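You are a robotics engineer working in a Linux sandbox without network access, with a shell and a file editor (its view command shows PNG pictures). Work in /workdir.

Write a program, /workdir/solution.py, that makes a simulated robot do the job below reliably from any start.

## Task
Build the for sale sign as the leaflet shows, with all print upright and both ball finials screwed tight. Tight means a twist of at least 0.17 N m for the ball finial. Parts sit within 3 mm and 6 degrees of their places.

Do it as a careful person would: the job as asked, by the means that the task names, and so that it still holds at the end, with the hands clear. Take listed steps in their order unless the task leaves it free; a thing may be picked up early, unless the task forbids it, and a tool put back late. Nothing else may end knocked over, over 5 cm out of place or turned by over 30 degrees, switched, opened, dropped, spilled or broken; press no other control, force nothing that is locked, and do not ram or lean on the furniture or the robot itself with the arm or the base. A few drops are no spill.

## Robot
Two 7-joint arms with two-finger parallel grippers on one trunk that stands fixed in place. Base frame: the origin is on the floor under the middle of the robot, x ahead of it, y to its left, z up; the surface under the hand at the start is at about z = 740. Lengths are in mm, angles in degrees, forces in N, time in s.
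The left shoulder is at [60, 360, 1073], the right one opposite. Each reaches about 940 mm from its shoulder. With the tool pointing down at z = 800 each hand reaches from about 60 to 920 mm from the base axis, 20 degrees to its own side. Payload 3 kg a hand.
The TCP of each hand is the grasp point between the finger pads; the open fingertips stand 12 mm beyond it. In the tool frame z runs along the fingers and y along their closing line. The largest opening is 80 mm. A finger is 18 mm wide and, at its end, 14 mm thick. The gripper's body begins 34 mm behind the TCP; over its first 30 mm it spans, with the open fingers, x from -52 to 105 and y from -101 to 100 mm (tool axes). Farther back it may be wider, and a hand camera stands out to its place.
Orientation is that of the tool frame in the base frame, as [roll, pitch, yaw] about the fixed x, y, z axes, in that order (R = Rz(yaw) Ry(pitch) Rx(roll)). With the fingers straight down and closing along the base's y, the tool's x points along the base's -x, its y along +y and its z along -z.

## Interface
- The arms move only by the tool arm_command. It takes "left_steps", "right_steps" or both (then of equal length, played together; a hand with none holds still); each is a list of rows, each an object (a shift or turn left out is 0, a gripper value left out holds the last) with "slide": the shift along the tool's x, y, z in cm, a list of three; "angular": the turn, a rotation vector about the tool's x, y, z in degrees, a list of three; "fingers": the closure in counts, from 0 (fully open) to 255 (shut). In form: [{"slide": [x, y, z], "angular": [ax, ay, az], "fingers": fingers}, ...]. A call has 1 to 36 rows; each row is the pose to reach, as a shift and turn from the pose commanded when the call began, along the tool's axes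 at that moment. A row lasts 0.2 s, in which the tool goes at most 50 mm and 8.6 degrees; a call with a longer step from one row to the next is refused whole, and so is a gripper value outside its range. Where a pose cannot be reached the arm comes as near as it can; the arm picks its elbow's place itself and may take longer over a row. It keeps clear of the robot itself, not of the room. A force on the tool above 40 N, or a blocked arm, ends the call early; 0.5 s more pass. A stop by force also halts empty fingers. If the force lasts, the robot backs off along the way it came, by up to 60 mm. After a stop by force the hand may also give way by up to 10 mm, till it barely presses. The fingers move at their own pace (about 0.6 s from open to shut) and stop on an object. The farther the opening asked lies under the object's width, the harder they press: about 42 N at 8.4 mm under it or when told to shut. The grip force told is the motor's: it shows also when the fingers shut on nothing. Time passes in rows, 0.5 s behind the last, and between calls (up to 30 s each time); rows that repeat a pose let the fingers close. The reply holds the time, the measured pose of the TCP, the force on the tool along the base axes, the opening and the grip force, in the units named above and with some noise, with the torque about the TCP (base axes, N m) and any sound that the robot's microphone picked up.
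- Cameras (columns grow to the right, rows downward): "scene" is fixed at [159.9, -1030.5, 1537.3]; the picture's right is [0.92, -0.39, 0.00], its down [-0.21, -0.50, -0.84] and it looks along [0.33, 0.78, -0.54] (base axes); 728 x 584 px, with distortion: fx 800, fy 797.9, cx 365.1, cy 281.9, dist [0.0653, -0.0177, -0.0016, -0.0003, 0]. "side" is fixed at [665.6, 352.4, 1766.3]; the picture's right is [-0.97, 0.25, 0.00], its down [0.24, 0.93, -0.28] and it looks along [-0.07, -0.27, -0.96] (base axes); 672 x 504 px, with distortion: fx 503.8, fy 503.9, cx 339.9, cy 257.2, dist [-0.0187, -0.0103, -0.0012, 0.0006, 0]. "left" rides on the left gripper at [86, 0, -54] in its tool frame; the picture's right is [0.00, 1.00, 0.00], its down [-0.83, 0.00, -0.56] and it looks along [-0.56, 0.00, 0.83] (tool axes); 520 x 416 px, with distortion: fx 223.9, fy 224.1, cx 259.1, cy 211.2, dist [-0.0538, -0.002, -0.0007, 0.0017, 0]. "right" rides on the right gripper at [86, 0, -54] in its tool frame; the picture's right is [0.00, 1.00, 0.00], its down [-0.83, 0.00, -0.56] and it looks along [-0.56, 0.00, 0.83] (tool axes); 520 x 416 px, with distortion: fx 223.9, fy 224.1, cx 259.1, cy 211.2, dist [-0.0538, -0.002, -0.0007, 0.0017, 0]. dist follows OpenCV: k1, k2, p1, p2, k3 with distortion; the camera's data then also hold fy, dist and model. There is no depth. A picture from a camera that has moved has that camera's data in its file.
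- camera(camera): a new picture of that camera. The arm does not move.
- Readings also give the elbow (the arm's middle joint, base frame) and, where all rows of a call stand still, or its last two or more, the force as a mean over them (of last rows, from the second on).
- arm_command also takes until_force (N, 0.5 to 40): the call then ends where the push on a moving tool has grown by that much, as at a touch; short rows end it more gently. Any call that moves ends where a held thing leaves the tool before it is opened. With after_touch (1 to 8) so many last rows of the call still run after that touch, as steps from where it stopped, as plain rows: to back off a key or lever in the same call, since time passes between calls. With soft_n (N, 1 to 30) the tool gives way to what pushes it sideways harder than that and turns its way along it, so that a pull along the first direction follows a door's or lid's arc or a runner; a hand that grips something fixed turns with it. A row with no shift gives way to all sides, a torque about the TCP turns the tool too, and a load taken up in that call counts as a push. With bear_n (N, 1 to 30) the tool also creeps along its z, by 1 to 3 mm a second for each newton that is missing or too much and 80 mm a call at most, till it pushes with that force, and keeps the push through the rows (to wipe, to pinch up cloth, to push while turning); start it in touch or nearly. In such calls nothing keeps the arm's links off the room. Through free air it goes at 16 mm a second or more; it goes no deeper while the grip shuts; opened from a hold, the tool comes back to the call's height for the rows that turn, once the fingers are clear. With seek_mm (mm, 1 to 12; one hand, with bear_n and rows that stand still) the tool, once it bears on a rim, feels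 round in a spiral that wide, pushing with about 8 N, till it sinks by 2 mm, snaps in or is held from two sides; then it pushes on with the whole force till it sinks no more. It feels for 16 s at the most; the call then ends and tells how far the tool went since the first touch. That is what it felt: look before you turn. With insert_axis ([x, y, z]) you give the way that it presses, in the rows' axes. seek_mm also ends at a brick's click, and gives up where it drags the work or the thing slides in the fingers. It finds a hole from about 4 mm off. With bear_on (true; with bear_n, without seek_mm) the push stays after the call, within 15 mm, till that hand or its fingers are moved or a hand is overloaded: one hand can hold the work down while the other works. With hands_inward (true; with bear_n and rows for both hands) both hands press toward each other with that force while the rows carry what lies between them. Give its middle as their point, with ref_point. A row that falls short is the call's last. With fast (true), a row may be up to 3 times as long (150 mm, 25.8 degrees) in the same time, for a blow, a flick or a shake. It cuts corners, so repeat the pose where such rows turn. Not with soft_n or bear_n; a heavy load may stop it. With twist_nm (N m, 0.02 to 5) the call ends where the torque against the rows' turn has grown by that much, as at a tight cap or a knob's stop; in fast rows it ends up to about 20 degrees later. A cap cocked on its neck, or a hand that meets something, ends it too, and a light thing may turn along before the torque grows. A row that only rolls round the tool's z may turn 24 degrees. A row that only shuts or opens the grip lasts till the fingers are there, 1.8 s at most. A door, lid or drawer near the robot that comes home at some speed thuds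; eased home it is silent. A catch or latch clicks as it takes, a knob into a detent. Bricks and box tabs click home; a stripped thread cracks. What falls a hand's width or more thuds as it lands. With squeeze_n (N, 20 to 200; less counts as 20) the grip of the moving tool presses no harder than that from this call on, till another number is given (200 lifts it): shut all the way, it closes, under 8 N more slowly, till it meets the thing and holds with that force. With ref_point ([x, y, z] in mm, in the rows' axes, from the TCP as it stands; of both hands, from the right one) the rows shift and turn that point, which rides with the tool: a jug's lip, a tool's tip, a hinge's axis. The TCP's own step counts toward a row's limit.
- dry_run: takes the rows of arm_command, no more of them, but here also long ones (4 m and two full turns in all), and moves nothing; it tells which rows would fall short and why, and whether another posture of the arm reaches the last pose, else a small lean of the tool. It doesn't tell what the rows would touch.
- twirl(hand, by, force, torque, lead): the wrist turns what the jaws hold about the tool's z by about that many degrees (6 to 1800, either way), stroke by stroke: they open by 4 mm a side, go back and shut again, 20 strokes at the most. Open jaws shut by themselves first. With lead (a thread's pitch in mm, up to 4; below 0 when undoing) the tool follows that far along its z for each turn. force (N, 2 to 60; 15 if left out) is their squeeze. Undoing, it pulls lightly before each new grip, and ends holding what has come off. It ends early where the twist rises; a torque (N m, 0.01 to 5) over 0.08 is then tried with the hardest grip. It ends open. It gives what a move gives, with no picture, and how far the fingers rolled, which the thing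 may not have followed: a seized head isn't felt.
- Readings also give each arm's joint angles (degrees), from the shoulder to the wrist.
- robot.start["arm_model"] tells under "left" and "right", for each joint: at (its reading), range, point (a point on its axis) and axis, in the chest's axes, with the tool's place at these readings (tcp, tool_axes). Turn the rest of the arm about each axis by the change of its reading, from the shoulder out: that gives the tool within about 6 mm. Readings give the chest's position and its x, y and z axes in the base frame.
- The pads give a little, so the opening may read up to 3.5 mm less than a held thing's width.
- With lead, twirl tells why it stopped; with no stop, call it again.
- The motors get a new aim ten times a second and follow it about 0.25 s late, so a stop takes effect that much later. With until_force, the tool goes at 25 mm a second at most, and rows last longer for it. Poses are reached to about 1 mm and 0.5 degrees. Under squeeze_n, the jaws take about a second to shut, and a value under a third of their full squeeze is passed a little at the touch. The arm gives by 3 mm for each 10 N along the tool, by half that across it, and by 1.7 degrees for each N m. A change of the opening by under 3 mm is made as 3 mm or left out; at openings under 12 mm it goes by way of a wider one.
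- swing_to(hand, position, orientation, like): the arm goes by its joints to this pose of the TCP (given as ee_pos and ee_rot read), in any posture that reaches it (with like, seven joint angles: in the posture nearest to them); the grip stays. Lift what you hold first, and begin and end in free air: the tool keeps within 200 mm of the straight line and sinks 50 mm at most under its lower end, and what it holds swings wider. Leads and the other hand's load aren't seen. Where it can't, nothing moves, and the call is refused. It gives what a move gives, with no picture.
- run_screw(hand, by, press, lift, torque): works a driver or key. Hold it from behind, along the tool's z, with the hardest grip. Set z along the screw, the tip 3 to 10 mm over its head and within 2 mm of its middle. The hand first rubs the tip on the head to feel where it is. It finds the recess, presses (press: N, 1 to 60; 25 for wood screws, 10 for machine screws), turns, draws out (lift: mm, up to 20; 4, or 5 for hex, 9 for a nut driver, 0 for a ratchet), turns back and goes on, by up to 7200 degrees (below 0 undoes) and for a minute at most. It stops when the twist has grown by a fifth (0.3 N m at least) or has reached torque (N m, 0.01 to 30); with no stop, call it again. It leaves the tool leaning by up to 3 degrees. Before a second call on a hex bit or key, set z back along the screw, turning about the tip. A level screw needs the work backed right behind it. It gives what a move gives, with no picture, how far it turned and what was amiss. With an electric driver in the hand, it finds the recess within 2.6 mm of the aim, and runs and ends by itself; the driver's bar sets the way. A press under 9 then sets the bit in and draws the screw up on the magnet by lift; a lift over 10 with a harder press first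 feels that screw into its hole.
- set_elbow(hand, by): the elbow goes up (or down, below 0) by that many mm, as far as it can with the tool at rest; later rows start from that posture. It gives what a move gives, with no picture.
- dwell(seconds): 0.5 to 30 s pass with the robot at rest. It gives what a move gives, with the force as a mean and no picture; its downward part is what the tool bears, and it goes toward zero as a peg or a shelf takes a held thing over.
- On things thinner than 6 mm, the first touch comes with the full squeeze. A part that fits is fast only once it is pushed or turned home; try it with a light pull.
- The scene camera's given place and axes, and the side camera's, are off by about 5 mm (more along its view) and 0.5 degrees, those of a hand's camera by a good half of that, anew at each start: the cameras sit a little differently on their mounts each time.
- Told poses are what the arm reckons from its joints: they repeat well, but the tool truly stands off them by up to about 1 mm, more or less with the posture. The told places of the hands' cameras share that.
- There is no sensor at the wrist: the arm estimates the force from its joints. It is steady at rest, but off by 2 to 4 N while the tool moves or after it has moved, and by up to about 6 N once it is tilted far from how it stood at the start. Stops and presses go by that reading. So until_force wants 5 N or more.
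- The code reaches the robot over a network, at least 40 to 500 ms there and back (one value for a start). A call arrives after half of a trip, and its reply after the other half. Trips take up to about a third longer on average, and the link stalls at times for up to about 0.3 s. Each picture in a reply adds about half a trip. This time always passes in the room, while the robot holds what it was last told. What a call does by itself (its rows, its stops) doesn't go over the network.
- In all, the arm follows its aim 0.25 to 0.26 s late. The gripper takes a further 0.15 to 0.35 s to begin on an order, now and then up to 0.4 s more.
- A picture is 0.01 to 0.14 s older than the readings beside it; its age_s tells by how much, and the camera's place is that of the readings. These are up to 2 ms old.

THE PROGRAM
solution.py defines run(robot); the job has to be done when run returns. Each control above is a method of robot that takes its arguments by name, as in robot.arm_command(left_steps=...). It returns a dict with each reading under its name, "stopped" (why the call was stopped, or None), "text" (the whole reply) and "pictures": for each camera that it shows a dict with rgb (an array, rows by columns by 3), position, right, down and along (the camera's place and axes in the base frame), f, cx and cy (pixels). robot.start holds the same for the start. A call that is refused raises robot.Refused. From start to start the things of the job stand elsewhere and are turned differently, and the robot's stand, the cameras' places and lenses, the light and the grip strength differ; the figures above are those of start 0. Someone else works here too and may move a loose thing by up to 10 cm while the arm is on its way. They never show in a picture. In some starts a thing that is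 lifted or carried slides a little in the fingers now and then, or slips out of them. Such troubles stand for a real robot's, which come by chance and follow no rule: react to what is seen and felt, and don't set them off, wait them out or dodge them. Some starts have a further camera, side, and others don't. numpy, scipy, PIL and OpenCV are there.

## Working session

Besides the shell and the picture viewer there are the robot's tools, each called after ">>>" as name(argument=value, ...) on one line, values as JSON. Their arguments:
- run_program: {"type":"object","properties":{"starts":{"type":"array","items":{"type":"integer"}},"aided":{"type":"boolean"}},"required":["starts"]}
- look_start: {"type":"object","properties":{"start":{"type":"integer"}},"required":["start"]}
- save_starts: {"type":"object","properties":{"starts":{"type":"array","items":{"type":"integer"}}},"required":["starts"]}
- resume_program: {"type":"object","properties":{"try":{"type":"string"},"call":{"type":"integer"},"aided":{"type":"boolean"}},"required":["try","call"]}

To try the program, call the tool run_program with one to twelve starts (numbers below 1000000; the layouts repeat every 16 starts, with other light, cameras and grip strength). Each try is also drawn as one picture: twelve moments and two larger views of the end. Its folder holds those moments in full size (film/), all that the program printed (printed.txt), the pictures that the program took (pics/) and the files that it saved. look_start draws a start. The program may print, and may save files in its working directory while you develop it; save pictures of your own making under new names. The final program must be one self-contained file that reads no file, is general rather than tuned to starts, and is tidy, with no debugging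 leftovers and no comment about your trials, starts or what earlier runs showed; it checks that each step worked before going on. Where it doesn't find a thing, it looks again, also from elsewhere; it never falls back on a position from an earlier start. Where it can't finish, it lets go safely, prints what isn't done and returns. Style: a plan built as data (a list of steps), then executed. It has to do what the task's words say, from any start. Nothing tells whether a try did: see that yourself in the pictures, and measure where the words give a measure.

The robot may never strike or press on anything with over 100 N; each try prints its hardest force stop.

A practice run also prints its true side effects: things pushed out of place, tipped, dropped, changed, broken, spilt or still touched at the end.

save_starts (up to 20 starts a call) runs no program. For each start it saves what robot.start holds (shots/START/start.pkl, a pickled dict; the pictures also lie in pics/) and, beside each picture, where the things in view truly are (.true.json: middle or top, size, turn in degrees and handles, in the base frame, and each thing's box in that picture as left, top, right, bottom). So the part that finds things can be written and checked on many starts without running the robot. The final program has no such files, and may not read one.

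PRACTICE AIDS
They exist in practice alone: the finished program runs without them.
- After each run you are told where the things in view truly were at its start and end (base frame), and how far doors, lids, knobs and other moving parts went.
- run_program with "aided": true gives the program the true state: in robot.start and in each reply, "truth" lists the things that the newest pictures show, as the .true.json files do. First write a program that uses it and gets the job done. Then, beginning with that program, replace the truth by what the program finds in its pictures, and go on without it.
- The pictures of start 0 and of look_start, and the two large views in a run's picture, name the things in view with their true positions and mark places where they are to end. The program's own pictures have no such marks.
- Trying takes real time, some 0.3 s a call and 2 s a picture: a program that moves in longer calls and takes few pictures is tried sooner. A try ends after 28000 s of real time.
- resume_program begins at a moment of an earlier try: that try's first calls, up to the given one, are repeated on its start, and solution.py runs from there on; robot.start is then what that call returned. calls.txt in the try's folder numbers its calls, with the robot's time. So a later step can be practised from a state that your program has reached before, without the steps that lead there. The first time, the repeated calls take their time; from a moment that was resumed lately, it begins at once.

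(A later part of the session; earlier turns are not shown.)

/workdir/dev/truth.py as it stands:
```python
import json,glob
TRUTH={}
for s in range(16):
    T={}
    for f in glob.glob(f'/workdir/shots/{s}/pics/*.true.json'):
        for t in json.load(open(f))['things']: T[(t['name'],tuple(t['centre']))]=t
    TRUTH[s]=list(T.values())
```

View /workdir/tmp/s.png

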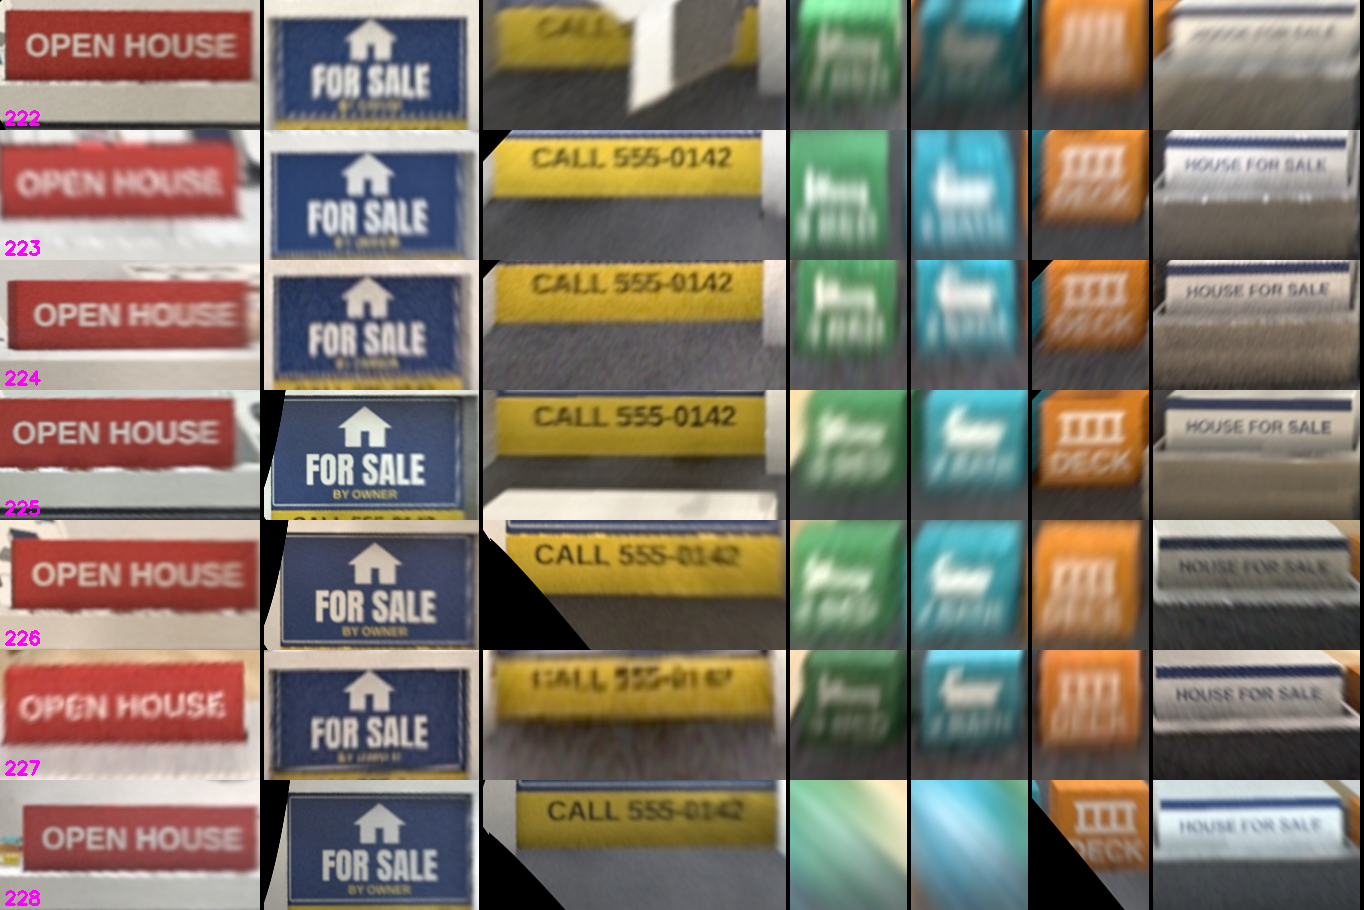

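```bash
cd /workdir && cmp solution.py tmp/final_d.py && wc -l solution.py && grep -n "open(\|pickle\|truth\|imwrite\|np.save" solution.py | head; ls; cat dev/fin2.py | head -60
```

```text
2800 solution.py
__pycache__
dev
pics
runs
shots
solution.py
src
start0
tmp
# fin2.py RUN:x:y:yaw ... : each printed face, rectified from the best of the last pictures
exec(open('/workdir/dev/ld.py').read())
import json
FACES=[('plate',(0,40,155)),('panel',(0,40,56)),('strip',(0,40,24)),('green tile',(-128,-40,12)),('teal tile',(-78,-40,12)),('orange tile',(-28,-40,12)),('pack',(58,-40,21.5))]
rows=[]
for a in sys.argv[1:]:
    run,x,y,yaw=a.split(':');B=flat(float(x),float(y),TABLE,float(yaw))
    fs=sorted(glob.glob(f'/workdir/runs/{run}/pics/*.json'),key=lambda f:int(f.split('/')[-1].split('_')[0]))[-9:]
    V=[]
    for f in fs:
        j=json.load(open(f));j['rgb']=cv2.imread(f[:-5]+'.png')[...,::-1].copy()
        V.append(View(j,'a',told_pose(j),{'a':np.eye(4)},NO_BOXES))
    boxes={n:B@pose(s)@KINDS[n].boxes for n,s in FACES};boxes['holder']=B@pose((58,-40,16))@KINDS['holder'].boxes;boxes['rail']=B@pose((0,40,149))@KINDS['rail'].boxes
    row=[]
    for n,s in FACES:
        w,d,h=KINDS[n].size;k=130/(h+10) if n!='strip' else 1.8;k=min(k,2.4);best=None
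        for v in V:
            for sense in(1,-1):
                g=np.stack(np.meshgrid(sense*np.arange(-w/2-4,w/2+4,1/k),[-sense*d/2],h+5-np.arange(130)/k,indexing='ij'),-1)[:,0].swapaxes(0,1)
                P=carry(B@pose(s),g);core=carry(B@pose(s),np.array([(i*w*.4,-sense*(d/2+1),h*z) for i in(-1,0,1) for z in(.45,.7,.9)]))
                e=v.eye()-core.mean(0);px=v.project(core);ok=v.frames(px)&(px[:,1]<330)&~hidden(v.eye(),core,np.concatenate([b for m,b in boxes.items() if m!=n]))
                q=ok.mean()**3*(-sense*unit(e)@B[:3,1])/np.linalg.norm(e)
                if best is None or q>best[0]: best=q,v,P
        im=best[1].sample(best[1].rgb,best[1].project(best[2]),cv2.INTER_CUBIC).clip(0,255);im=(255*(im/im.max())**.75).astype(np.uint8)
        row+=[im,np.zeros((130,4,3),np.uint8)]
    row=np.ascontiguousarray(np.hstack(row)[...,::-1]);cv2.putText(row,run[-3:],(4,124),0,.6,(255,0,255),2);rows.append(row)
cv2.imwrite('/workdir/tmp/s.png',np.vstack(rows))
```

>>> run_program(starts=[229,230,231,232,233,234,235])

```text
start 229: the program ran to its end; ended at 2900 s after 1179 calls; force stops 0; side effects: none; picture: runs/065_start229/film.png
truly, at the start (base frame, mm): sign base middle [800.0, -96.0, 827.0], turned 68.0 degrees; phone strip middle [770.0, 214.0, 762.0], turned -80.0 degrees; for sale panel middle [829.0, 225.0, 792.0], turned -80.0 degrees; open house plate middle [711.0, 203.0, 765.0], turned -80.0 degrees; green feature tile middle [663.0, 133.0, 769.0], turned -80.0 degrees; teal feature tile middle [642.0, 251.0, 769.0], turned -80.0 degrees; orange feature tile middle [652.0, 192.0, 769.0], turned -80.0 degrees; grooved post middle [881.0, -328.0, 816.0], turned -83.0 degrees; grooved post middle [896.0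, -448.0, 816.0], turned -83.0 degrees; top rail middle [520.0, -91.0, 747.0], turned 27.0 degrees; card holder middle [506.0, -288.0, 757.0], turned -117.0 degrees; business card pack middle [636.0, -378.0, 765.0], turned 159.0 degrees; desk pen middle [889.0, -388.0, 806.0], turned -83.0 degrees; ball finial middle [756.0, -322.0, 752.0], turned -91.0 degrees; ball finial middle [656.0, -454.0, 752.0], turned -109.0 degrees; slotted panel holder middle [741.0, 208.0, 750.0], turned -80.0 degrees
truly, at the end (base frame, mm): sign base middle [710.0, -97.0, 827.0], turned 82.0 degrees; phone strip middle [671.0, -92.0, 780.0], turned -98.0 degrees; for sale panel middle [671.0, -91.0, 842.0], turned -98.0 degrees; open house plate middle [671.0, -92.0, 913.0], turned -98.0 degrees; green feature tile middle [733.0, -229.0, 775.0], turned -98.0 degrees; teal feature tile middle [739.0, -179.0, 775.0], turned -98.0 degrees; orange feature tile middle [746.0, -130.0, 775.0], turned 83.0 degrees; grooved post middle [682.0, -4.0, 822.0], turned 83.0 degrees; grooved post middle [659.0, -179.0, 822.0], turned 82.0 degrees; top rail middle [671.0, -92.0, 896.0], turned -97.0 degrees; card holder middle [757.0, -45.0, 773.0], turned 82.0 degrees; business card pack middle [758.0, -45.0, 786.0], turned 82.0 degrees; desk pen middle [769.0, 34.0, 804.0], turned -83.0 degrees; ball finial middle [659.0, -179.0, 922.0], turned 49.0 degrees; ball finial middle [682.0, -4.0, 922.0], turned -71.0 degrees; fan blade middle [630.0, -638.0, 766.0], turned 90.0 degrees
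Setback: the part has slipped out of the right hand.
Setback: the finial is not where it was.
Setback: the fingers have missed the finial.
Setback: the finial has not stayed where it was put.
Setback: the part has slipped out of the left hand.

start 230: the program ran to its end; ended at 2750 s after 1015 calls; force stops 0; side effects: none; picture: runs/065_start230/film.png
truly, at the start (base frame, mm): sign base middle [748.0, 37.0, 827.0], turned 65.0 degrees; phone strip middle [652.0, 358.0, 762.0], turned -89.0 degrees; for sale panel middle [712.0, 360.0, 792.0], turned -89.0 degrees; open house plate middle [592.0, 357.0, 765.0], turned -89.0 degrees; green feature tile middle [533.0, 296.0, 769.0], turned -89.0 degrees; teal feature tile middle [531.0, 416.0, 769.0], turned -89.0 degrees; orange feature tile middle [532.0, 356.0, 769.0], turned -89.0 degrees; grooved post middle [852.0, -179.0, 816.0], turned -91.0 degrees; grooved post middle [850.0, -298.0, 816.0], turned -91.0 degrees; top rail middle [499.0, 139.0, 747.0], turned -125.0 degrees; card holder middle [529.0, -175.0, 757.0], turned -8.0 degrees; business card pack middle [707.0, -311.0, 765.0], turned 105.0 degrees; desk pen middle [851.0, -238.0, 806.0], turned -91.0 degrees; ball finial middle [490.0, -109.0, 752.0], turned 50.0 degrees; ball finial middle [779.0, -338.0, 752.0], turned -112.0 degrees; fan blade middle [580.0, -488.0, 766.0], turned 90.0 degrees
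truly, at the end (base frame, mm): sign base middle [690.0, 37.0, 827.0], turned 66.0 degrees; phone strip middle [653.0, 53.0, 780.0], turned -114.0 degrees; for sale panel middle [653.0, 52.0, 842.0], turned -114.0 degrees; open house plate middle [653.0, 53.0, 913.0], turned -114.0 degrees; green feature tile middle [674.0, -96.0, 775.0], turned -114.0 degrees; teal feature tile middle [694.0, -51.0, 775.0], turned -114.0 degrees; orange feature tile middle [715.0, -5.0, 775.0], turned 66.0 degrees; grooved post middle [617.0, -27.0, 822.0], turned -114.0 degrees; grooved post middle [689.0, 133.0, 822.0], turned -114.0 degrees; top rail middle [653.0, 53.0, 896.0], turned -114.0 degrees; card holder middle [750.0, 73.0, 773.0], turned -114.0 degrees; business card pack middle [750.0, 73.0, 786.0], turned 66.0 degrees; desk pen middle [783.0, 146.0, 804.0], turned 38.0 degrees; ball finial middle [617.0, -27.0, 922.0], turned 127.0 degrees; ball finial middle [689.0, 133.0, 922.0], turned -142.0 degrees; fan blade middle [580.0, -488.0, 766.0], turned 90.0 degrees
Setback: the pen does not sit in its seat.
Setback: the pen does not sit in its seat.

start 231: the program ran to its end; ended at 2130 s after 803 calls; force stops 0; side effects: none; picture: runs/065_start231/film.png
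truly, at the start (base frame, mm): sign base middle [654.0, -118.0, 827.0], turned -89.0 degrees; phone strip middle [756.0, 234.0, 762.0], turned -85.0 degrees; for sale panel middle [815.0, 239.0, 792.0], turned -85.0 degrees; open house plate middle [696.0, 229.0, 765.0], turned -85.0 degrees; green feature tile middle [641.0, 164.0, 769.0], turned -85.0 degrees; teal feature tile middle [631.0, 283.0, 769.0], turned -85.0 degrees; orange feature tile middle [636.0, 224.0, 769.0], turned -85.0 degrees; grooved post middle [769.0, -391.0, 816.0], turned -93.0 degrees; grooved post middle [762.0, -510.0, 816.0], turned -93.0 degrees; top rail middle [462.0, 65.0, 747.0], turned -88.0 degrees; card holder middle [482.0, -162.0, 757.0], turned 26.0 degrees; business card pack middle [483.0, -386.0, 765.0], turned 27.0 degrees; desk pen middle [766.0, -451.0, 806.0], turned -93.0 degrees; ball finial middle [580.0, -453.0, 752.0], turned -99.0 degrees; ball finial middle [944.0, -315.0, 752.0], turned 48.0 degrees; slotted panel holder middle [726.0, 231.0, 750.0], turned -85.0 degrees
truly, at the end (base frame, mm): sign base middle [654.0, -118.0, 827.0], turned -89.0 degrees; phone strip middle [694.0, -118.0, 780.0], turned -89.0 degrees; for sale panel middle [693.0, -118.0, 842.0], turned -89.0 degrees; open house plate middle [695.0, -118.0, 913.0], turned -89.0 degrees; green feature tile middle [612.0, 9.0, 775.0], turned -89.0 degrees; teal feature tile middle [613.0, -41.0, 775.0], turned -89.0 degrees; orange feature tile middle [613.0, -91.0, 775.0], turned 91.0 degrees; grooved post middle [695.0, -205.0, 822.0], turned -88.0 degrees; grooved post middle [692.0, -30.0, 822.0], turned -90.0 degrees; top rail middle [695.0, -118.0, 896.0], turned -89.0 degrees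; card holder middle [615.0, -177.0, 773.0], turned -89.0 degrees; business card pack middle [615.0, -177.0, 786.0], turned -89.0 degrees; desk pen middle [617.0, -257.0, 804.0], turned -45.0 degrees; ball finial middle [696.0, -206.0, 922.0], turned -71.0 degrees; ball finial middle [693.0, -30.0, 922.0], turned -120.0 degrees; fan blade middle [580.0, -638.0, 766.0], turned 90.0 degrees
Setback: the holder is not where it was.

start 232: the program ran to its end; ended at 2115 s after 900 calls; force stops 0; side effects: none; picture: runs/065_start232/film.png
truly, at the start (base frame, mm): sign base middle [716.0, 52.0, 827.0], turned -106.0 degrees; phone strip middle [721.0, 388.0, 762.0], turned -87.0 degrees; for sale panel middle [781.0, 391.0, 792.0], turned -87.0 degrees; open house plate middle [661.0, 385.0, 765.0], turned -87.0 degrees; green feature tile middle [603.0, 323.0, 769.0], turned -87.0 degrees; teal feature tile middle [598.0, 442.0, 769.0], turned -87.0 degrees; orange feature tile middle [601.0, 382.0, 769.0], turned -87.0 degrees; grooved post middle [813.0, -201.0, 816.0], turned -88.0 degrees; grooved post middle [817.0, -321.0, 816.0], turned -88.0 degrees; top rail middle [558.0, 0.0, 747.0], turned -85.0 degrees; card holder middle [603.0, -271.0, 757.0], turned 145.0 degrees; business card pack middle [913.0, -308.0, 765.0], turned 66.0 degrees; desk pen middle [815.0, -261.0, 806.0], turned -88.0 degrees; ball finial middle [615.0, -170.0, 752.0], turned 64.0 degrees; ball finial middle [692.0, -306.0, 752.0], turned 14.0 degrees; slotted panel holder middle [691.0, 387.0, 750.0], turned -87.0 degrees
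truly, at the end (base frame, mm): sign base middle [716.0, 53.0, 827.0], turned -106.0 degrees; phone strip middle [755.0, 42.0, 780.0], turned -106.0 degrees; for sale panel middle [755.0, 42.0, 842.0], turned -106.0 degrees; open house plate middle [755.0, 42.0, 913.0], turned -105.0 degrees; green feature tile middle [712.0, 187.0, 775.0], turned -106.0 degrees; teal feature tile middle [699.0, 139.0, 775.0], turned -106.0 degrees; orange feature tile middle [685.0, 91.0, 775.0], turned 75.0 degrees; grooved post middle [779.0, 126.0, 822.0], turned -106.0 degrees; grooved post middle [731.0, -43.0, 822.0], turned 74.0 degrees; top rail middle [755.0, 42.0, 896.0], turned -105.0 degrees; card holder middle [662.0, 7.0, 773.0], turned -106.0 degrees; business card pack middle [663.0, 8.0, 786.0], turned -106.0 degrees; desk pen middle [641.0, -69.0, 804.0], turned -60.0 degrees; ball finial middle [731.0, -43.0, 922.0], turned -86.0 degrees; ball finial middle [778.0, 127.0, 922.0], turned -157.0 degrees; fan blade middle [580.0, -488.0, 766.0], turned 90.0 degrees
Setback: the pen does not sit in its seat.

start 233: the program ran to its end; ended at 2169 s after 768 calls; force stops 0; side effects: none; picture: runs/065_start233/film.png
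truly, at the start (base frame, mm): sign base middle [616.0, -87.0, 827.0], turned -91.0 degrees; phone strip middle [613.0, 190.0, 762.0], turned -93.0 degrees; for sale panel middle [673.0, 187.0, 792.0], turned -93.0 degrees; open house plate middle [553.0, 194.0, 765.0], turned -93.0 degrees; green feature tile middle [490.0, 138.0, 769.0], turned -93.0 degrees; teal feature tile middle [497.0, 257.0, 769.0], turned -93.0 degrees; orange feature tile middle [494.0, 197.0, 769.0], turned -93.0 degrees; grooved post middle [804.0, -367.0, 816.0], turned -97.0 degrees; grooved post middle [789.0, -486.0, 816.0], turned -97.0 degrees; top rail middle [405.0, -172.0, 747.0], turned 79.0 degrees; card holder middle [673.0, -444.0, 757.0], turned -143.0 degrees; business card pack middle [726.0, -150.0, 765.0], turned 90.0 degrees; desk pen middle [796.0, -427.0, 806.0], turned -97.0 degrees; ball finial middle [503.0, -435.0, 752.0], turned 7.0 degrees; ball finial middle [788.0, -297.0, 752.0], turned 176.0 degrees; slotted panel holder middle [583.0, 192.0, 750.0], turned -93.0 degrees
truly, at the end (base frame, mm): sign base middle [617.0, -87.0, 827.0], turned -91.0 degrees; phone strip middle [657.0, -87.0, 780.0], turned -91.0 degrees; for sale panel middle [657.0, -88.0, 842.0], turned -91.0 degrees; open house plate middle [657.0, -88.0, 913.0], turned -91.0 degrees; green feature tile middle [579.0, 42.0, 775.0], turned -90.0 degrees; teal feature tile middle [578.0, -9.0, 775.0], turned -91.0 degrees; orange feature tile middle [577.0, -58.0, 775.0], turned -91.0 degrees; grooved post middle [658.0, 0.0, 822.0], turned 89.0 degrees; grooved post middle [655.0, -175.0, 822.0], turned -91.0 degrees; top rail middle [656.0, -88.0, 896.0], turned 89.0 degrees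; card holder middle [576.0, -144.0, 773.0], turned -91.0 degrees; business card pack middle [575.0, -144.0, 786.0], turned 89.0 degrees; desk pen middle [574.0, -224.0, 804.0], turned -142.0 degrees; ball finial middle [655.0, -176.0, 922.0], turned -31.0 degrees; ball finial middle [658.0, 0.0, 922.0], turned -60.0 degrees; fan blade middle [530.0, -638.0, 766.0], turned 90.0 degrees
Setback: the pen does not sit in its seat.

start 234: the program ran to its end; ended at 3376 s after 1219 calls; force stops 0; side effects: none; picture: runs/065_start234/film.png
truly, at the start (base frame, mm): sign base middle [713.0, -117.0, 827.0], turned -90.0 degrees; phone strip middle [801.0, 204.0, 762.0], turned -93.0 degrees; for sale panel middle [861.0, 201.0, 792.0], turned -93.0 degrees; open house plate middle [741.0, 207.0, 765.0], turned -93.0 degrees; green feature tile middle [678.0, 150.0, 769.0], turned -93.0 degrees; teal feature tile middle [685.0, 270.0, 769.0], turned -93.0 degrees; orange feature tile middle [682.0, 210.0, 769.0], turned -93.0 degrees; grooved post middle [845.0, -339.0, 816.0], turned -84.0 degrees; grooved post middle [859.0, -458.0, 816.0], turned -84.0 degrees; top rail middle [532.0, 74.0, 747.0], turned 126.0 degrees; card holder middle [653.0, -337.0, 757.0], turned 157.0 degrees; business card pack middle [762.0, -374.0, 765.0], turned 112.0 degrees; desk pen middle [852.0, -398.0, 806.0], turned -84.0 degrees; ball finial middle [898.0, -95.0, 752.0], turned -40.0 degrees; ball finial middle [837.0, -225.0, 752.0], turned 151.0 degrees; slotted panel holder middle [771.0, 205.0, 750.0], turned -93.0 degrees
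truly, at the end (base frame, mm): sign base middle [651.0, -93.0, 827.0], turned -119.0 degrees; phone strip middle [685.0, -112.0, 780.0], turned -119.0 degrees; for sale panel middle [686.0, -112.0, 842.0], turned -119.0 degrees; open house plate middle [685.0, -112.0, 913.0], turned -120.0 degrees; green feature tile middle [804.0, -36.0, 743.0], turned 104.0 degrees; teal feature tile middle [654.0, -5.0, 775.0], turned -120.0 degrees; orange feature tile middle [630.0, -49.0, 775.0], turned 61.0 degrees; grooved post middle [643.0, -189.0, 822.0], turned -119.0 degrees; grooved post middle [729.0, -35.0, 822.0], turned -120.0 degrees; top rail middle [685.0, -112.0, 896.0], turned 61.0 degrees; card holder middle [653.0, -337.0, 757.0], turned 157.0 degrees; business card pack middle [762.0, -374.0, 765.0], turned 112.0 degrees; desk pen middle [852.0, -398.0, 806.0], turned -84.0 degrees; ball finial middle [643.0, -189.0, 922.0], turned 61.0 degrees; ball finial middle [729.0, -36.0, 922.0], turned -122.0 degrees; fan blade middle [630.0, -588.0, 766.0], turned 90.0 degrees
Setback: the part has slipped out of the right hand.
Setback: the part has slipped out of the left hand.
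Setback: no arm has a way to bring the green tile.
Setback: no arm has a way to bring the green tile.
Setback: no arm has a way to bring the green tile.
Setback: no arm has a way to bring the green tile.
Setback: no arm has a way to bring the green tile.
Setback: no arm has a way to bring the green tile.
Setback: no arm has a way to bring the green tile.
Setback: no arm has a way to bring the green tile.
Setback: no arm has a way to bring the green tile.
Setback: no arm has a way to bring the green tile.
Setback: no arm has a way to bring the green tile.
Setback: no arm has a way to bring the green tile.
Stopped: no arm has a way to bring the green tile. Not done: fit green tile, fit holder, fit pack, fit pen.

start 235: the program ran to its end; ended at 2342 s after 965 calls; force stops 0; side effects: none; picture: runs/065_start235/film.png
truly, at the start (base frame, mm): sign base middle [597.0, -120.0, 827.0], turned -87.0 degrees; phone strip middle [561.0, 186.0, 762.0], turned -101.0 degrees; for sale panel middle [620.0, 175.0, 792.0], turned -101.0 degrees; open house plate middle [502.0, 198.0, 765.0], turned -101.0 degrees; green feature tile middle [432.0, 150.0, 769.0], turned -101.0 degrees; teal feature tile middle [455.0, 268.0, 769.0], turned -101.0 degrees; orange feature tile middle [444.0, 209.0, 769.0], turned -101.0 degrees; grooved post middle [753.0, -319.0, 816.0], turned -81.0 degrees; grooved post middle [771.0, -437.0, 816.0], turned -81.0 degrees; top rail middle [408.0, -373.0, 747.0], turned 3.0 degrees; card holder middle [582.0, -471.0, 757.0], turned -72.0 degrees; business card pack middle [726.0, -162.0, 765.0], turned -122.0 degrees; desk pen middle [762.0, -378.0, 806.0], turned -81.0 degrees; ball finial middle [441.0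, -166.0, 752.0], turned 52.0 degrees; ball finial middle [460.0, -285.0, 752.0], turned -134.0 degrees; slotted panel holder middle [532.0, 192.0, 750.0], turned -101.0 degrees
truly, at the end (base frame, mm): sign base middle [597.0, -120.0, 827.0], turned -87.0 degrees; phone strip middle [562.0, 187.0, 762.0], turned -101.0 degrees; for sale panel middle [625.0, 175.0, 792.0], turned -101.0 degrees; open house plate middle [503.0, 198.0, 765.0], turned -101.0 degrees; green feature tile middle [433.0, 150.0, 769.0], turned -101.0 degrees; teal feature tile middle [455.0, 268.0, 769.0], turned -101.0 degrees; orange feature tile middle [444.0, 209.0, 769.0], turned -101.0 degrees; grooved post middle [643.0, -206.0, 822.0], turned -87.0 degrees; grooved post middle [631.0, -29.0, 822.0], turned -86.0 degrees; top rail middle [408.0, -373.0, 747.0], turned 3.0 degrees; card holder middle [582.0, -471.0, 757.0], turned -72.0 degrees; business card pack middle [401.0, -30.0, 765.0], turned -90.0 degrees; desk pen middle [762.0, -378.0, 806.0], turned -81.0 degrees; ball finial middle [441.0, -166.0, 752.0], turned 52.0 degrees; ball finial middle [460.0, -285.0, 752.0], turned -134.0 degrees; fan blade middle [530.0, -638.0, 766.0], turned 90.0 degrees
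Setback: the fingers have missed the strip.
Setback: the right hand is stopped on its way.
Setback: the fingers have missed the strip.
Setback: the fingers have missed the strip.
Setback: the fingers have missed the strip.
Setback: the fingers have missed the strip.
Setback: the fingers have missed the strip.
Setback: the left hand is stopped on its way.
Setback: the right hand is stopped on its way.
Setback: the left hand is stopped on its way.
Setback: the left hand is stopped on its way.
Setback: the left hand is stopped on its way.
Setback: the left hand is stopped on its way.
Stopped: the left hand is stopped on its way. Not done: fit strip, fit panel, fit rail, fit finial, screw finial, fit finial, screw finial, fit plate, fit orange tile, fit teal tile, fit green tile, fit holder, fit pack, fit pen.
```

```bash
cd /workdir && cat runs/065_start235/printed.txt && wc -l runs/065_start235/calls.txt && ls runs/065_start235/pics | wc -l && cat dev/cl.py | head -40; cat dev/ld.py
```

```text
Setback: the fingers have missed the strip.
Setback: the right hand is stopped on its way.
Setback: the fingers have missed the strip.
Setback: the fingers have missed the strip.
Setback: the fingers have missed the strip.
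Setback: the fingers have missed the strip.
Setback: the fingers have missed the strip.
Setback: the left hand is stopped on its way.
Setback: the right hand is stopped on its way.
Setback: the left hand is stopped on its way.
Setback: the left hand is stopped on its way.
Setback: the left hand is stopped on its way.
Setback: the left hand is stopped on its way.
Stopped: the left hand is stopped on its way. Not done: fit strip, fit panel, fit rail, fit finial, screw finial, fit finial, screw finial, fit plate, fit orange tile, fit teal tile, fit green tile, fit holder, fit pack, fit pen.
965 runs/065_start235/calls.txt
646
# cl.py RUN : pictures of a clean run.  list A B | show idx...
import glob,json,cv2,sys,numpy as np
run=sys.argv[1];fs=sorted(glob.glob(f'/workdir/runs/{run}/pics/*.json'),key=lambda f:int(f.split('/')[-1].split('_')[0]))
fs=[f for f in fs if not f.split('/')[-1].startswith('000')]
cams=[l.split() for l in open(f'/workdir/runs/{run}/calls.txt') if 'camera' in l]
by={int(c[0]):f for f,c in zip(fs,cams)}
if sys.argv[2]=='list':
    for f,c in zip(fs,cams):
        j=json.load(open(f));p=np.array(j['position']);a=np.array(j['along'])
        if int(sys.argv[3])<=int(c[0])<=int(sys.argv[4]):
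            print(f"{c[0]}{f.split('_')[-1][0]}"+(f"({p[0]:.0f},{p[1]:.0f},{p[2]:.0f})" if p[2]<1120 else ''),end=' ')
else:
    ims=[]
    for n in sys.argv[3:]:
        im=cv2.imread(by[int(n)][:-5]+'.png');cv2.putText(im,n,(4,14),0,.5,(255,0,255));ims.append(im)
    while len(ims)%3: ims.append(ims[0]*0)
    cv2.imwrite('/workdir/tmp/s.png',np.vstack([np.hstack(ims[i:i+3]) for i in range(0,len(ims),3)]))
import os;os.environ.setdefault('OMP_NUM_THREADS','1')
import sys,pickle,glob,time;sys.path.insert(0,'/workdir/dev')
for f in sorted(glob.glob('/workdir/src/*.py')): exec(compile(open(f).read(),f,'exec'))
from truth import TRUTH
np.set_printoptions(suppress=True,precision=1,linewidth=200)
VERB=[0]
def log(*a):
    if VERB[0]: print(*a,flush=True)
def compare(*a): pass
NAMES={'sign base':'base','phone strip':'strip','for sale panel':'panel','open house plate':'plate','green feature tile':'green tile','teal feature tile':'teal tile','orange feature tile':'orange tile','grooved post':'post','top rail':'rail','card holder':'holder','business card pack':'pack','desk pen':'pen','ball finial':'finial'}
def true_scene(T,S=None):
    S=S or Scene({})
    for t in T:
        if t['name'] not in NAMES: continue
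        n=NAMES[t['name']];k=KINDS[n];x,y,z=t['centre'];th=next(m for m in S.named(n) if m.pose is None)
        if n=='finial' and t['tilt']>45: th.pose=k.resting(turn('z',t['yaw'])@turn('y',90),x,y)
        elif n=='pen': th.pose=flat(x,y,t['foot_top_z'][0]+31,t['yaw'])
        else: th.pose=flat(x,y,TABLE if n in('base','rail','holder','pack') and t['foot_top_z'][0]<742 else t['foot_top_z'][0],t['yaw'])
    g=lambda n:[t for t in S.named(n) if t.pose is not None]
    if g('strip') and g('panel'):
        a,b=g('strip')[0].pose[:3,3],g('panel')[0].pose[:3,3];S.named('rack')[0].pose=flat(*(a-(b-a)/2)[:2],TABLE,yaw_of(g('strip')[0].pose))
    if g('pen') and g('post'): S.named('stand')[0].pose=flat(*g('pen')[0].pose[:2,3],TABLE,yaw_of(g('post')[0].pose))
    for rod,x in zip(S.named('rod'),RODS): rod.pose=S.base.pose@pose((x,40,16))
    return S
def start_of(L): return pickle.load(open(f'/workdir/shots/{L}/start.pkl','rb'))
def chains_of(L):
    st=start_of(L);return {s:Chain(st,s) for s in('left','right')}
```

View /workdir/runs/065_start235/film.png

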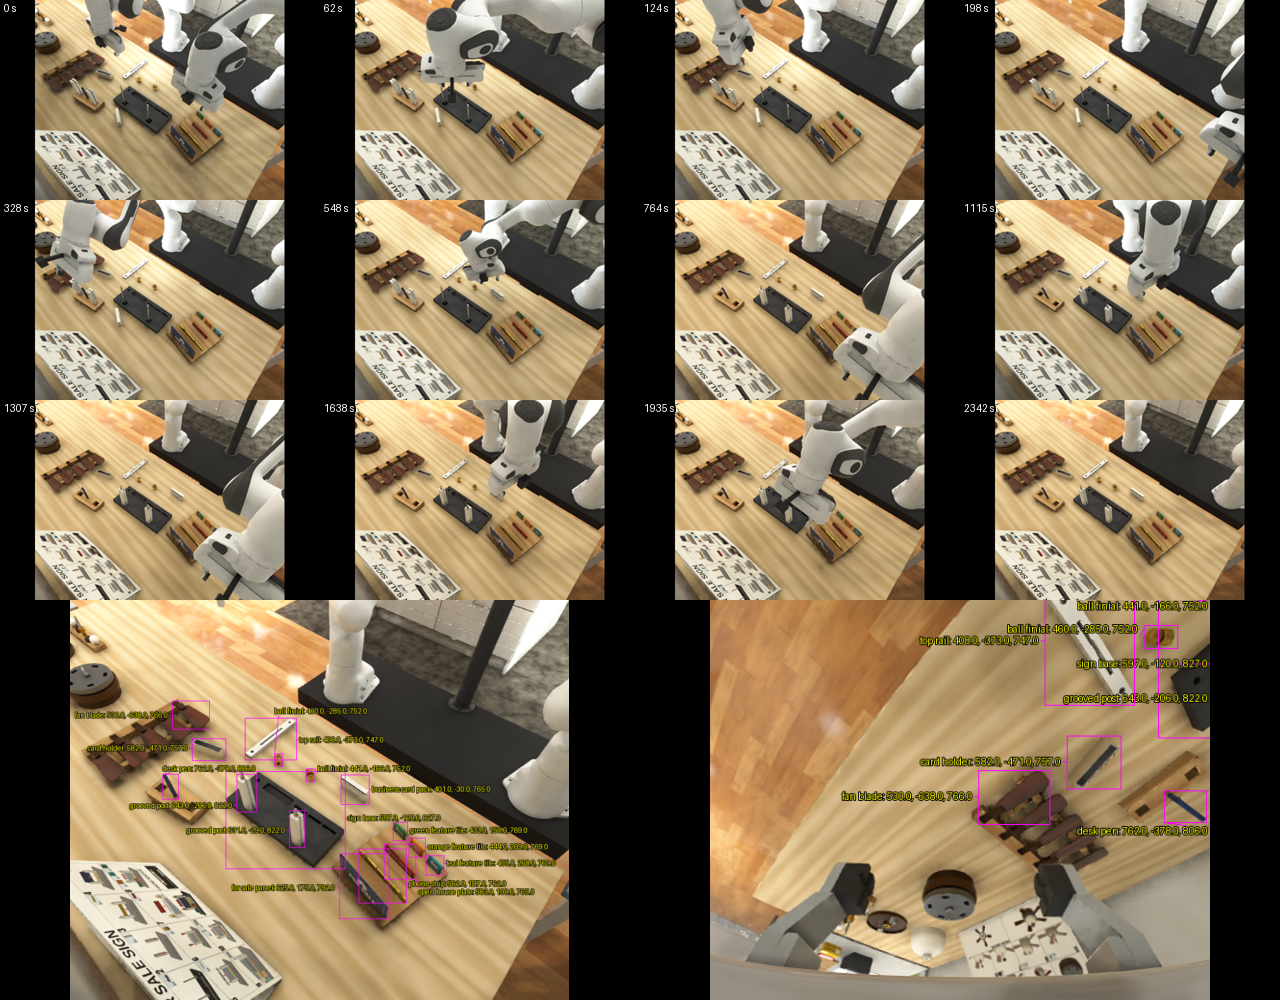

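View /workdir/runs/065_start234/film.png

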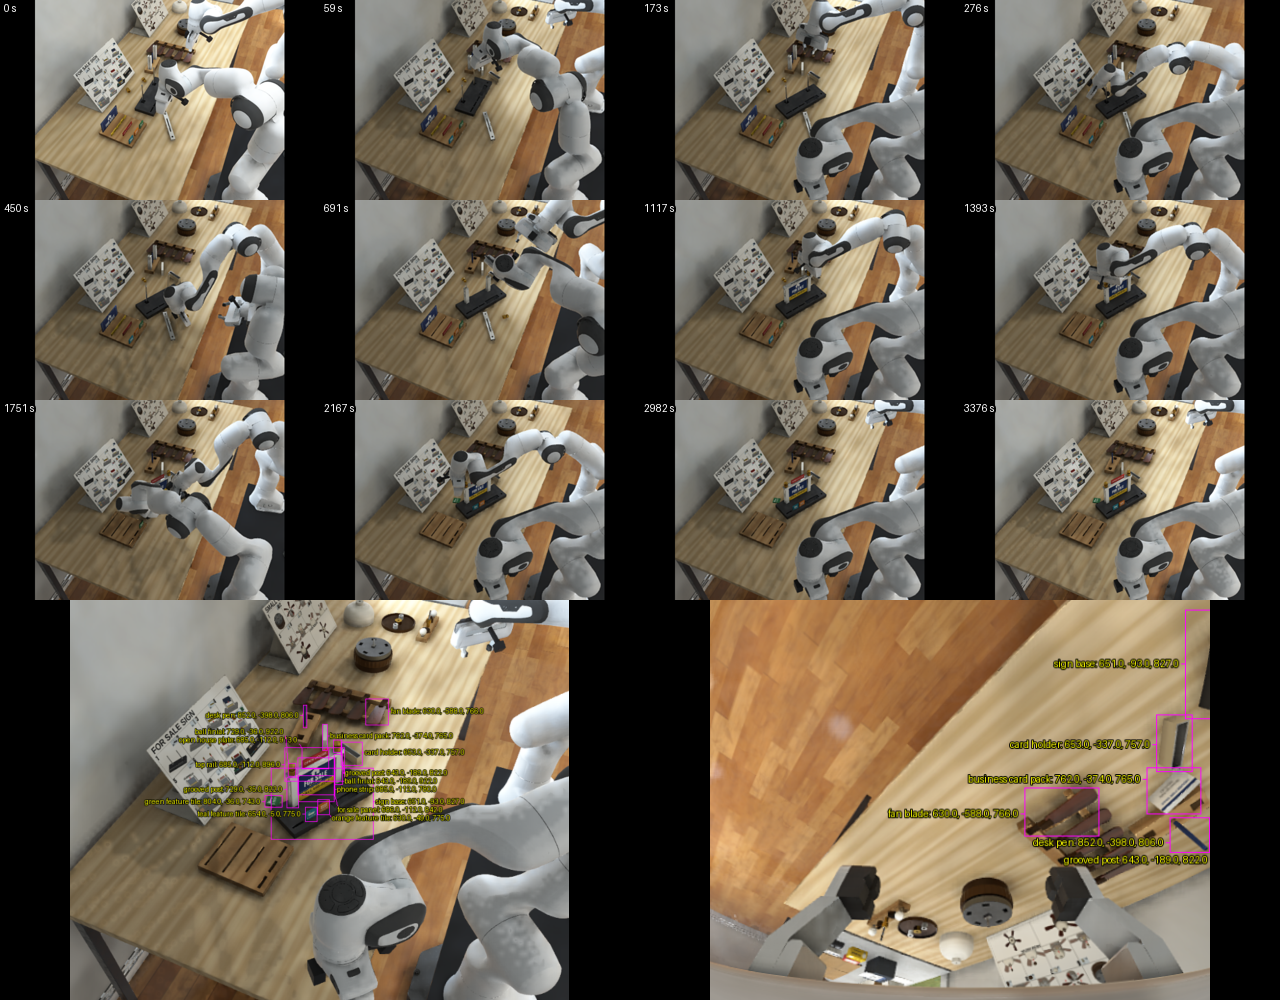

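```bash
cd /workdir; nproc; sed -n 330,470p runs/065_start235/calls.txt | cut -c1-170
```

```text
2
330 729.6 s camera
331 731.2 s swing_to
332 731.3 s camera
333 733.2 s swing_to
334 733.4 s camera
335 738.7 s swing_to
336 738.9 s camera
337 740.7 s swing_to
338 740.9 s camera
339 746.0 s swing_to
340 746.9 s arm_command
341 748.8 s swing_to
342 748.9 s camera
343 750.9 s swing_to
344 751.0 s camera
345 753.4 s swing_to
346 753.5 s camera
347 756.1 s swing_to
348 756.2 s camera
349 761.5 s swing_to
350 761.6 s camera
351 764.2 s swing_to
352 764.3 s camera
353 800.3 s swing_to
354 803.9 s swing_to
355 806.3 s arm_command
356 806.4 s camera
357 808.5 s arm_command
358 811.1 s swing_to
359 813.6 s arm_command
360 813.7 s camera
361 815.8 s arm_command
362 820.4 s swing_to
363 822.8 s arm_command
364 822.9 s camera
365 826.0 s arm_command
366 832.3 s swing_to
367 834.8 s arm_command
368 834.9 s camera
369 837.0 s arm_command
370 841.6 s swing_to
371 844.1 s arm_command
372 844.2 s camera
373 846.3 s arm_command
374 849.1 s swing_to
375 851.5 s arm_command
376 851.6 s camera
377 854.6 s arm_command
378 857.3 s swing_to
379 859.8 s arm_command
380 859.9 s camera
381 862.1 s arm_command
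382 866.1 s swing_to
383 868.5 s arm_command
384 868.7 s camera
385 870.8 s arm_command
386 876.8 s swing_to
387 879.2 s arm_command
388 879.3 s camera
389 885.8 s arm_command
390 888.5 s swing_to
391 890.7 s arm_command
392 890.8 s camera
393 892.7 s arm_command
394 895.8 s swing_to
395 898.0 s arm_command
396 898.1 s camera
397 900.0 s arm_command
398 905.0 s swing_to
399 907.2 s arm_command
400 907.3 s camera
401 915.6 s arm_command
402 918.5 s swing_to
403 920.9 s arm_command
404 921.1 s camera
405 923.1 s arm_command
406 927.2 s swing_to
407 929.6 s arm_command
408 929.7 s camera
409 931.8 s arm_command
410 937.8 s swing_to
411 940.2 s arm_command
412 940.4 s camera
413 948.0 s arm_command
414 951.1 s swing_to
415 953.5 s arm_command
416 953.7 s camera
417 955.8 s arm_command
418 958.8 s swing_to
419 961.2 s arm_command
420 961.3 s camera
421 963.4 s arm_command
422 968.4 s swing_to
423 970.8 s arm_command
424 970.9 s camera
425 979.1 s arm_command
426 985.5 s swing_to
427 987.9 s arm_command
428 988.0 s camera
429 990.1 s arm_command
430 994.7 s swing_to
431 997.1 s arm_command
432 997.3 s camera
433 999.4 s arm_command
434 1002.2 s swing_to
435 1004.6 s arm_command
436 1004.7 s camera
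437 1011.7 s arm_command
438 1015.2 s swing_to
439 1016.0 s arm_command
440 1016.1 s camera
441 1017.6 s arm_command
442 1023.0 s arm_command
443 1023.1 s camera
444 1024.8 s arm_command
445 1027.0 s arm_command
446 1029.5 s arm_command
447 1032.7 s swing_to
448 1034.5 s arm_command
449 1036.3 s swing_to
450 1036.5 s camera
451 1038.5 s swing_to
452 1038.6 s camera
453 1041.0 s swing_to
454 1041.1 s camera
455 1043.7 s swing_to
456 1043.8 s camera
457 1049.0 s swing_to
458 1049.1 s camera
459 1051.8 s swing_to
460 1051.9 s camera
461 1057.8 s swing_to
462 1058.6 s arm_command
463 1060.4 s swing_to
464 1060.5 s camera
465 1062.5 s swing_to
466 1062.7 s camera
467 1065.0 s swing_to
468 1065.1 s camera
469 1067.7 s swing_to
470 1067.8 s camera
```

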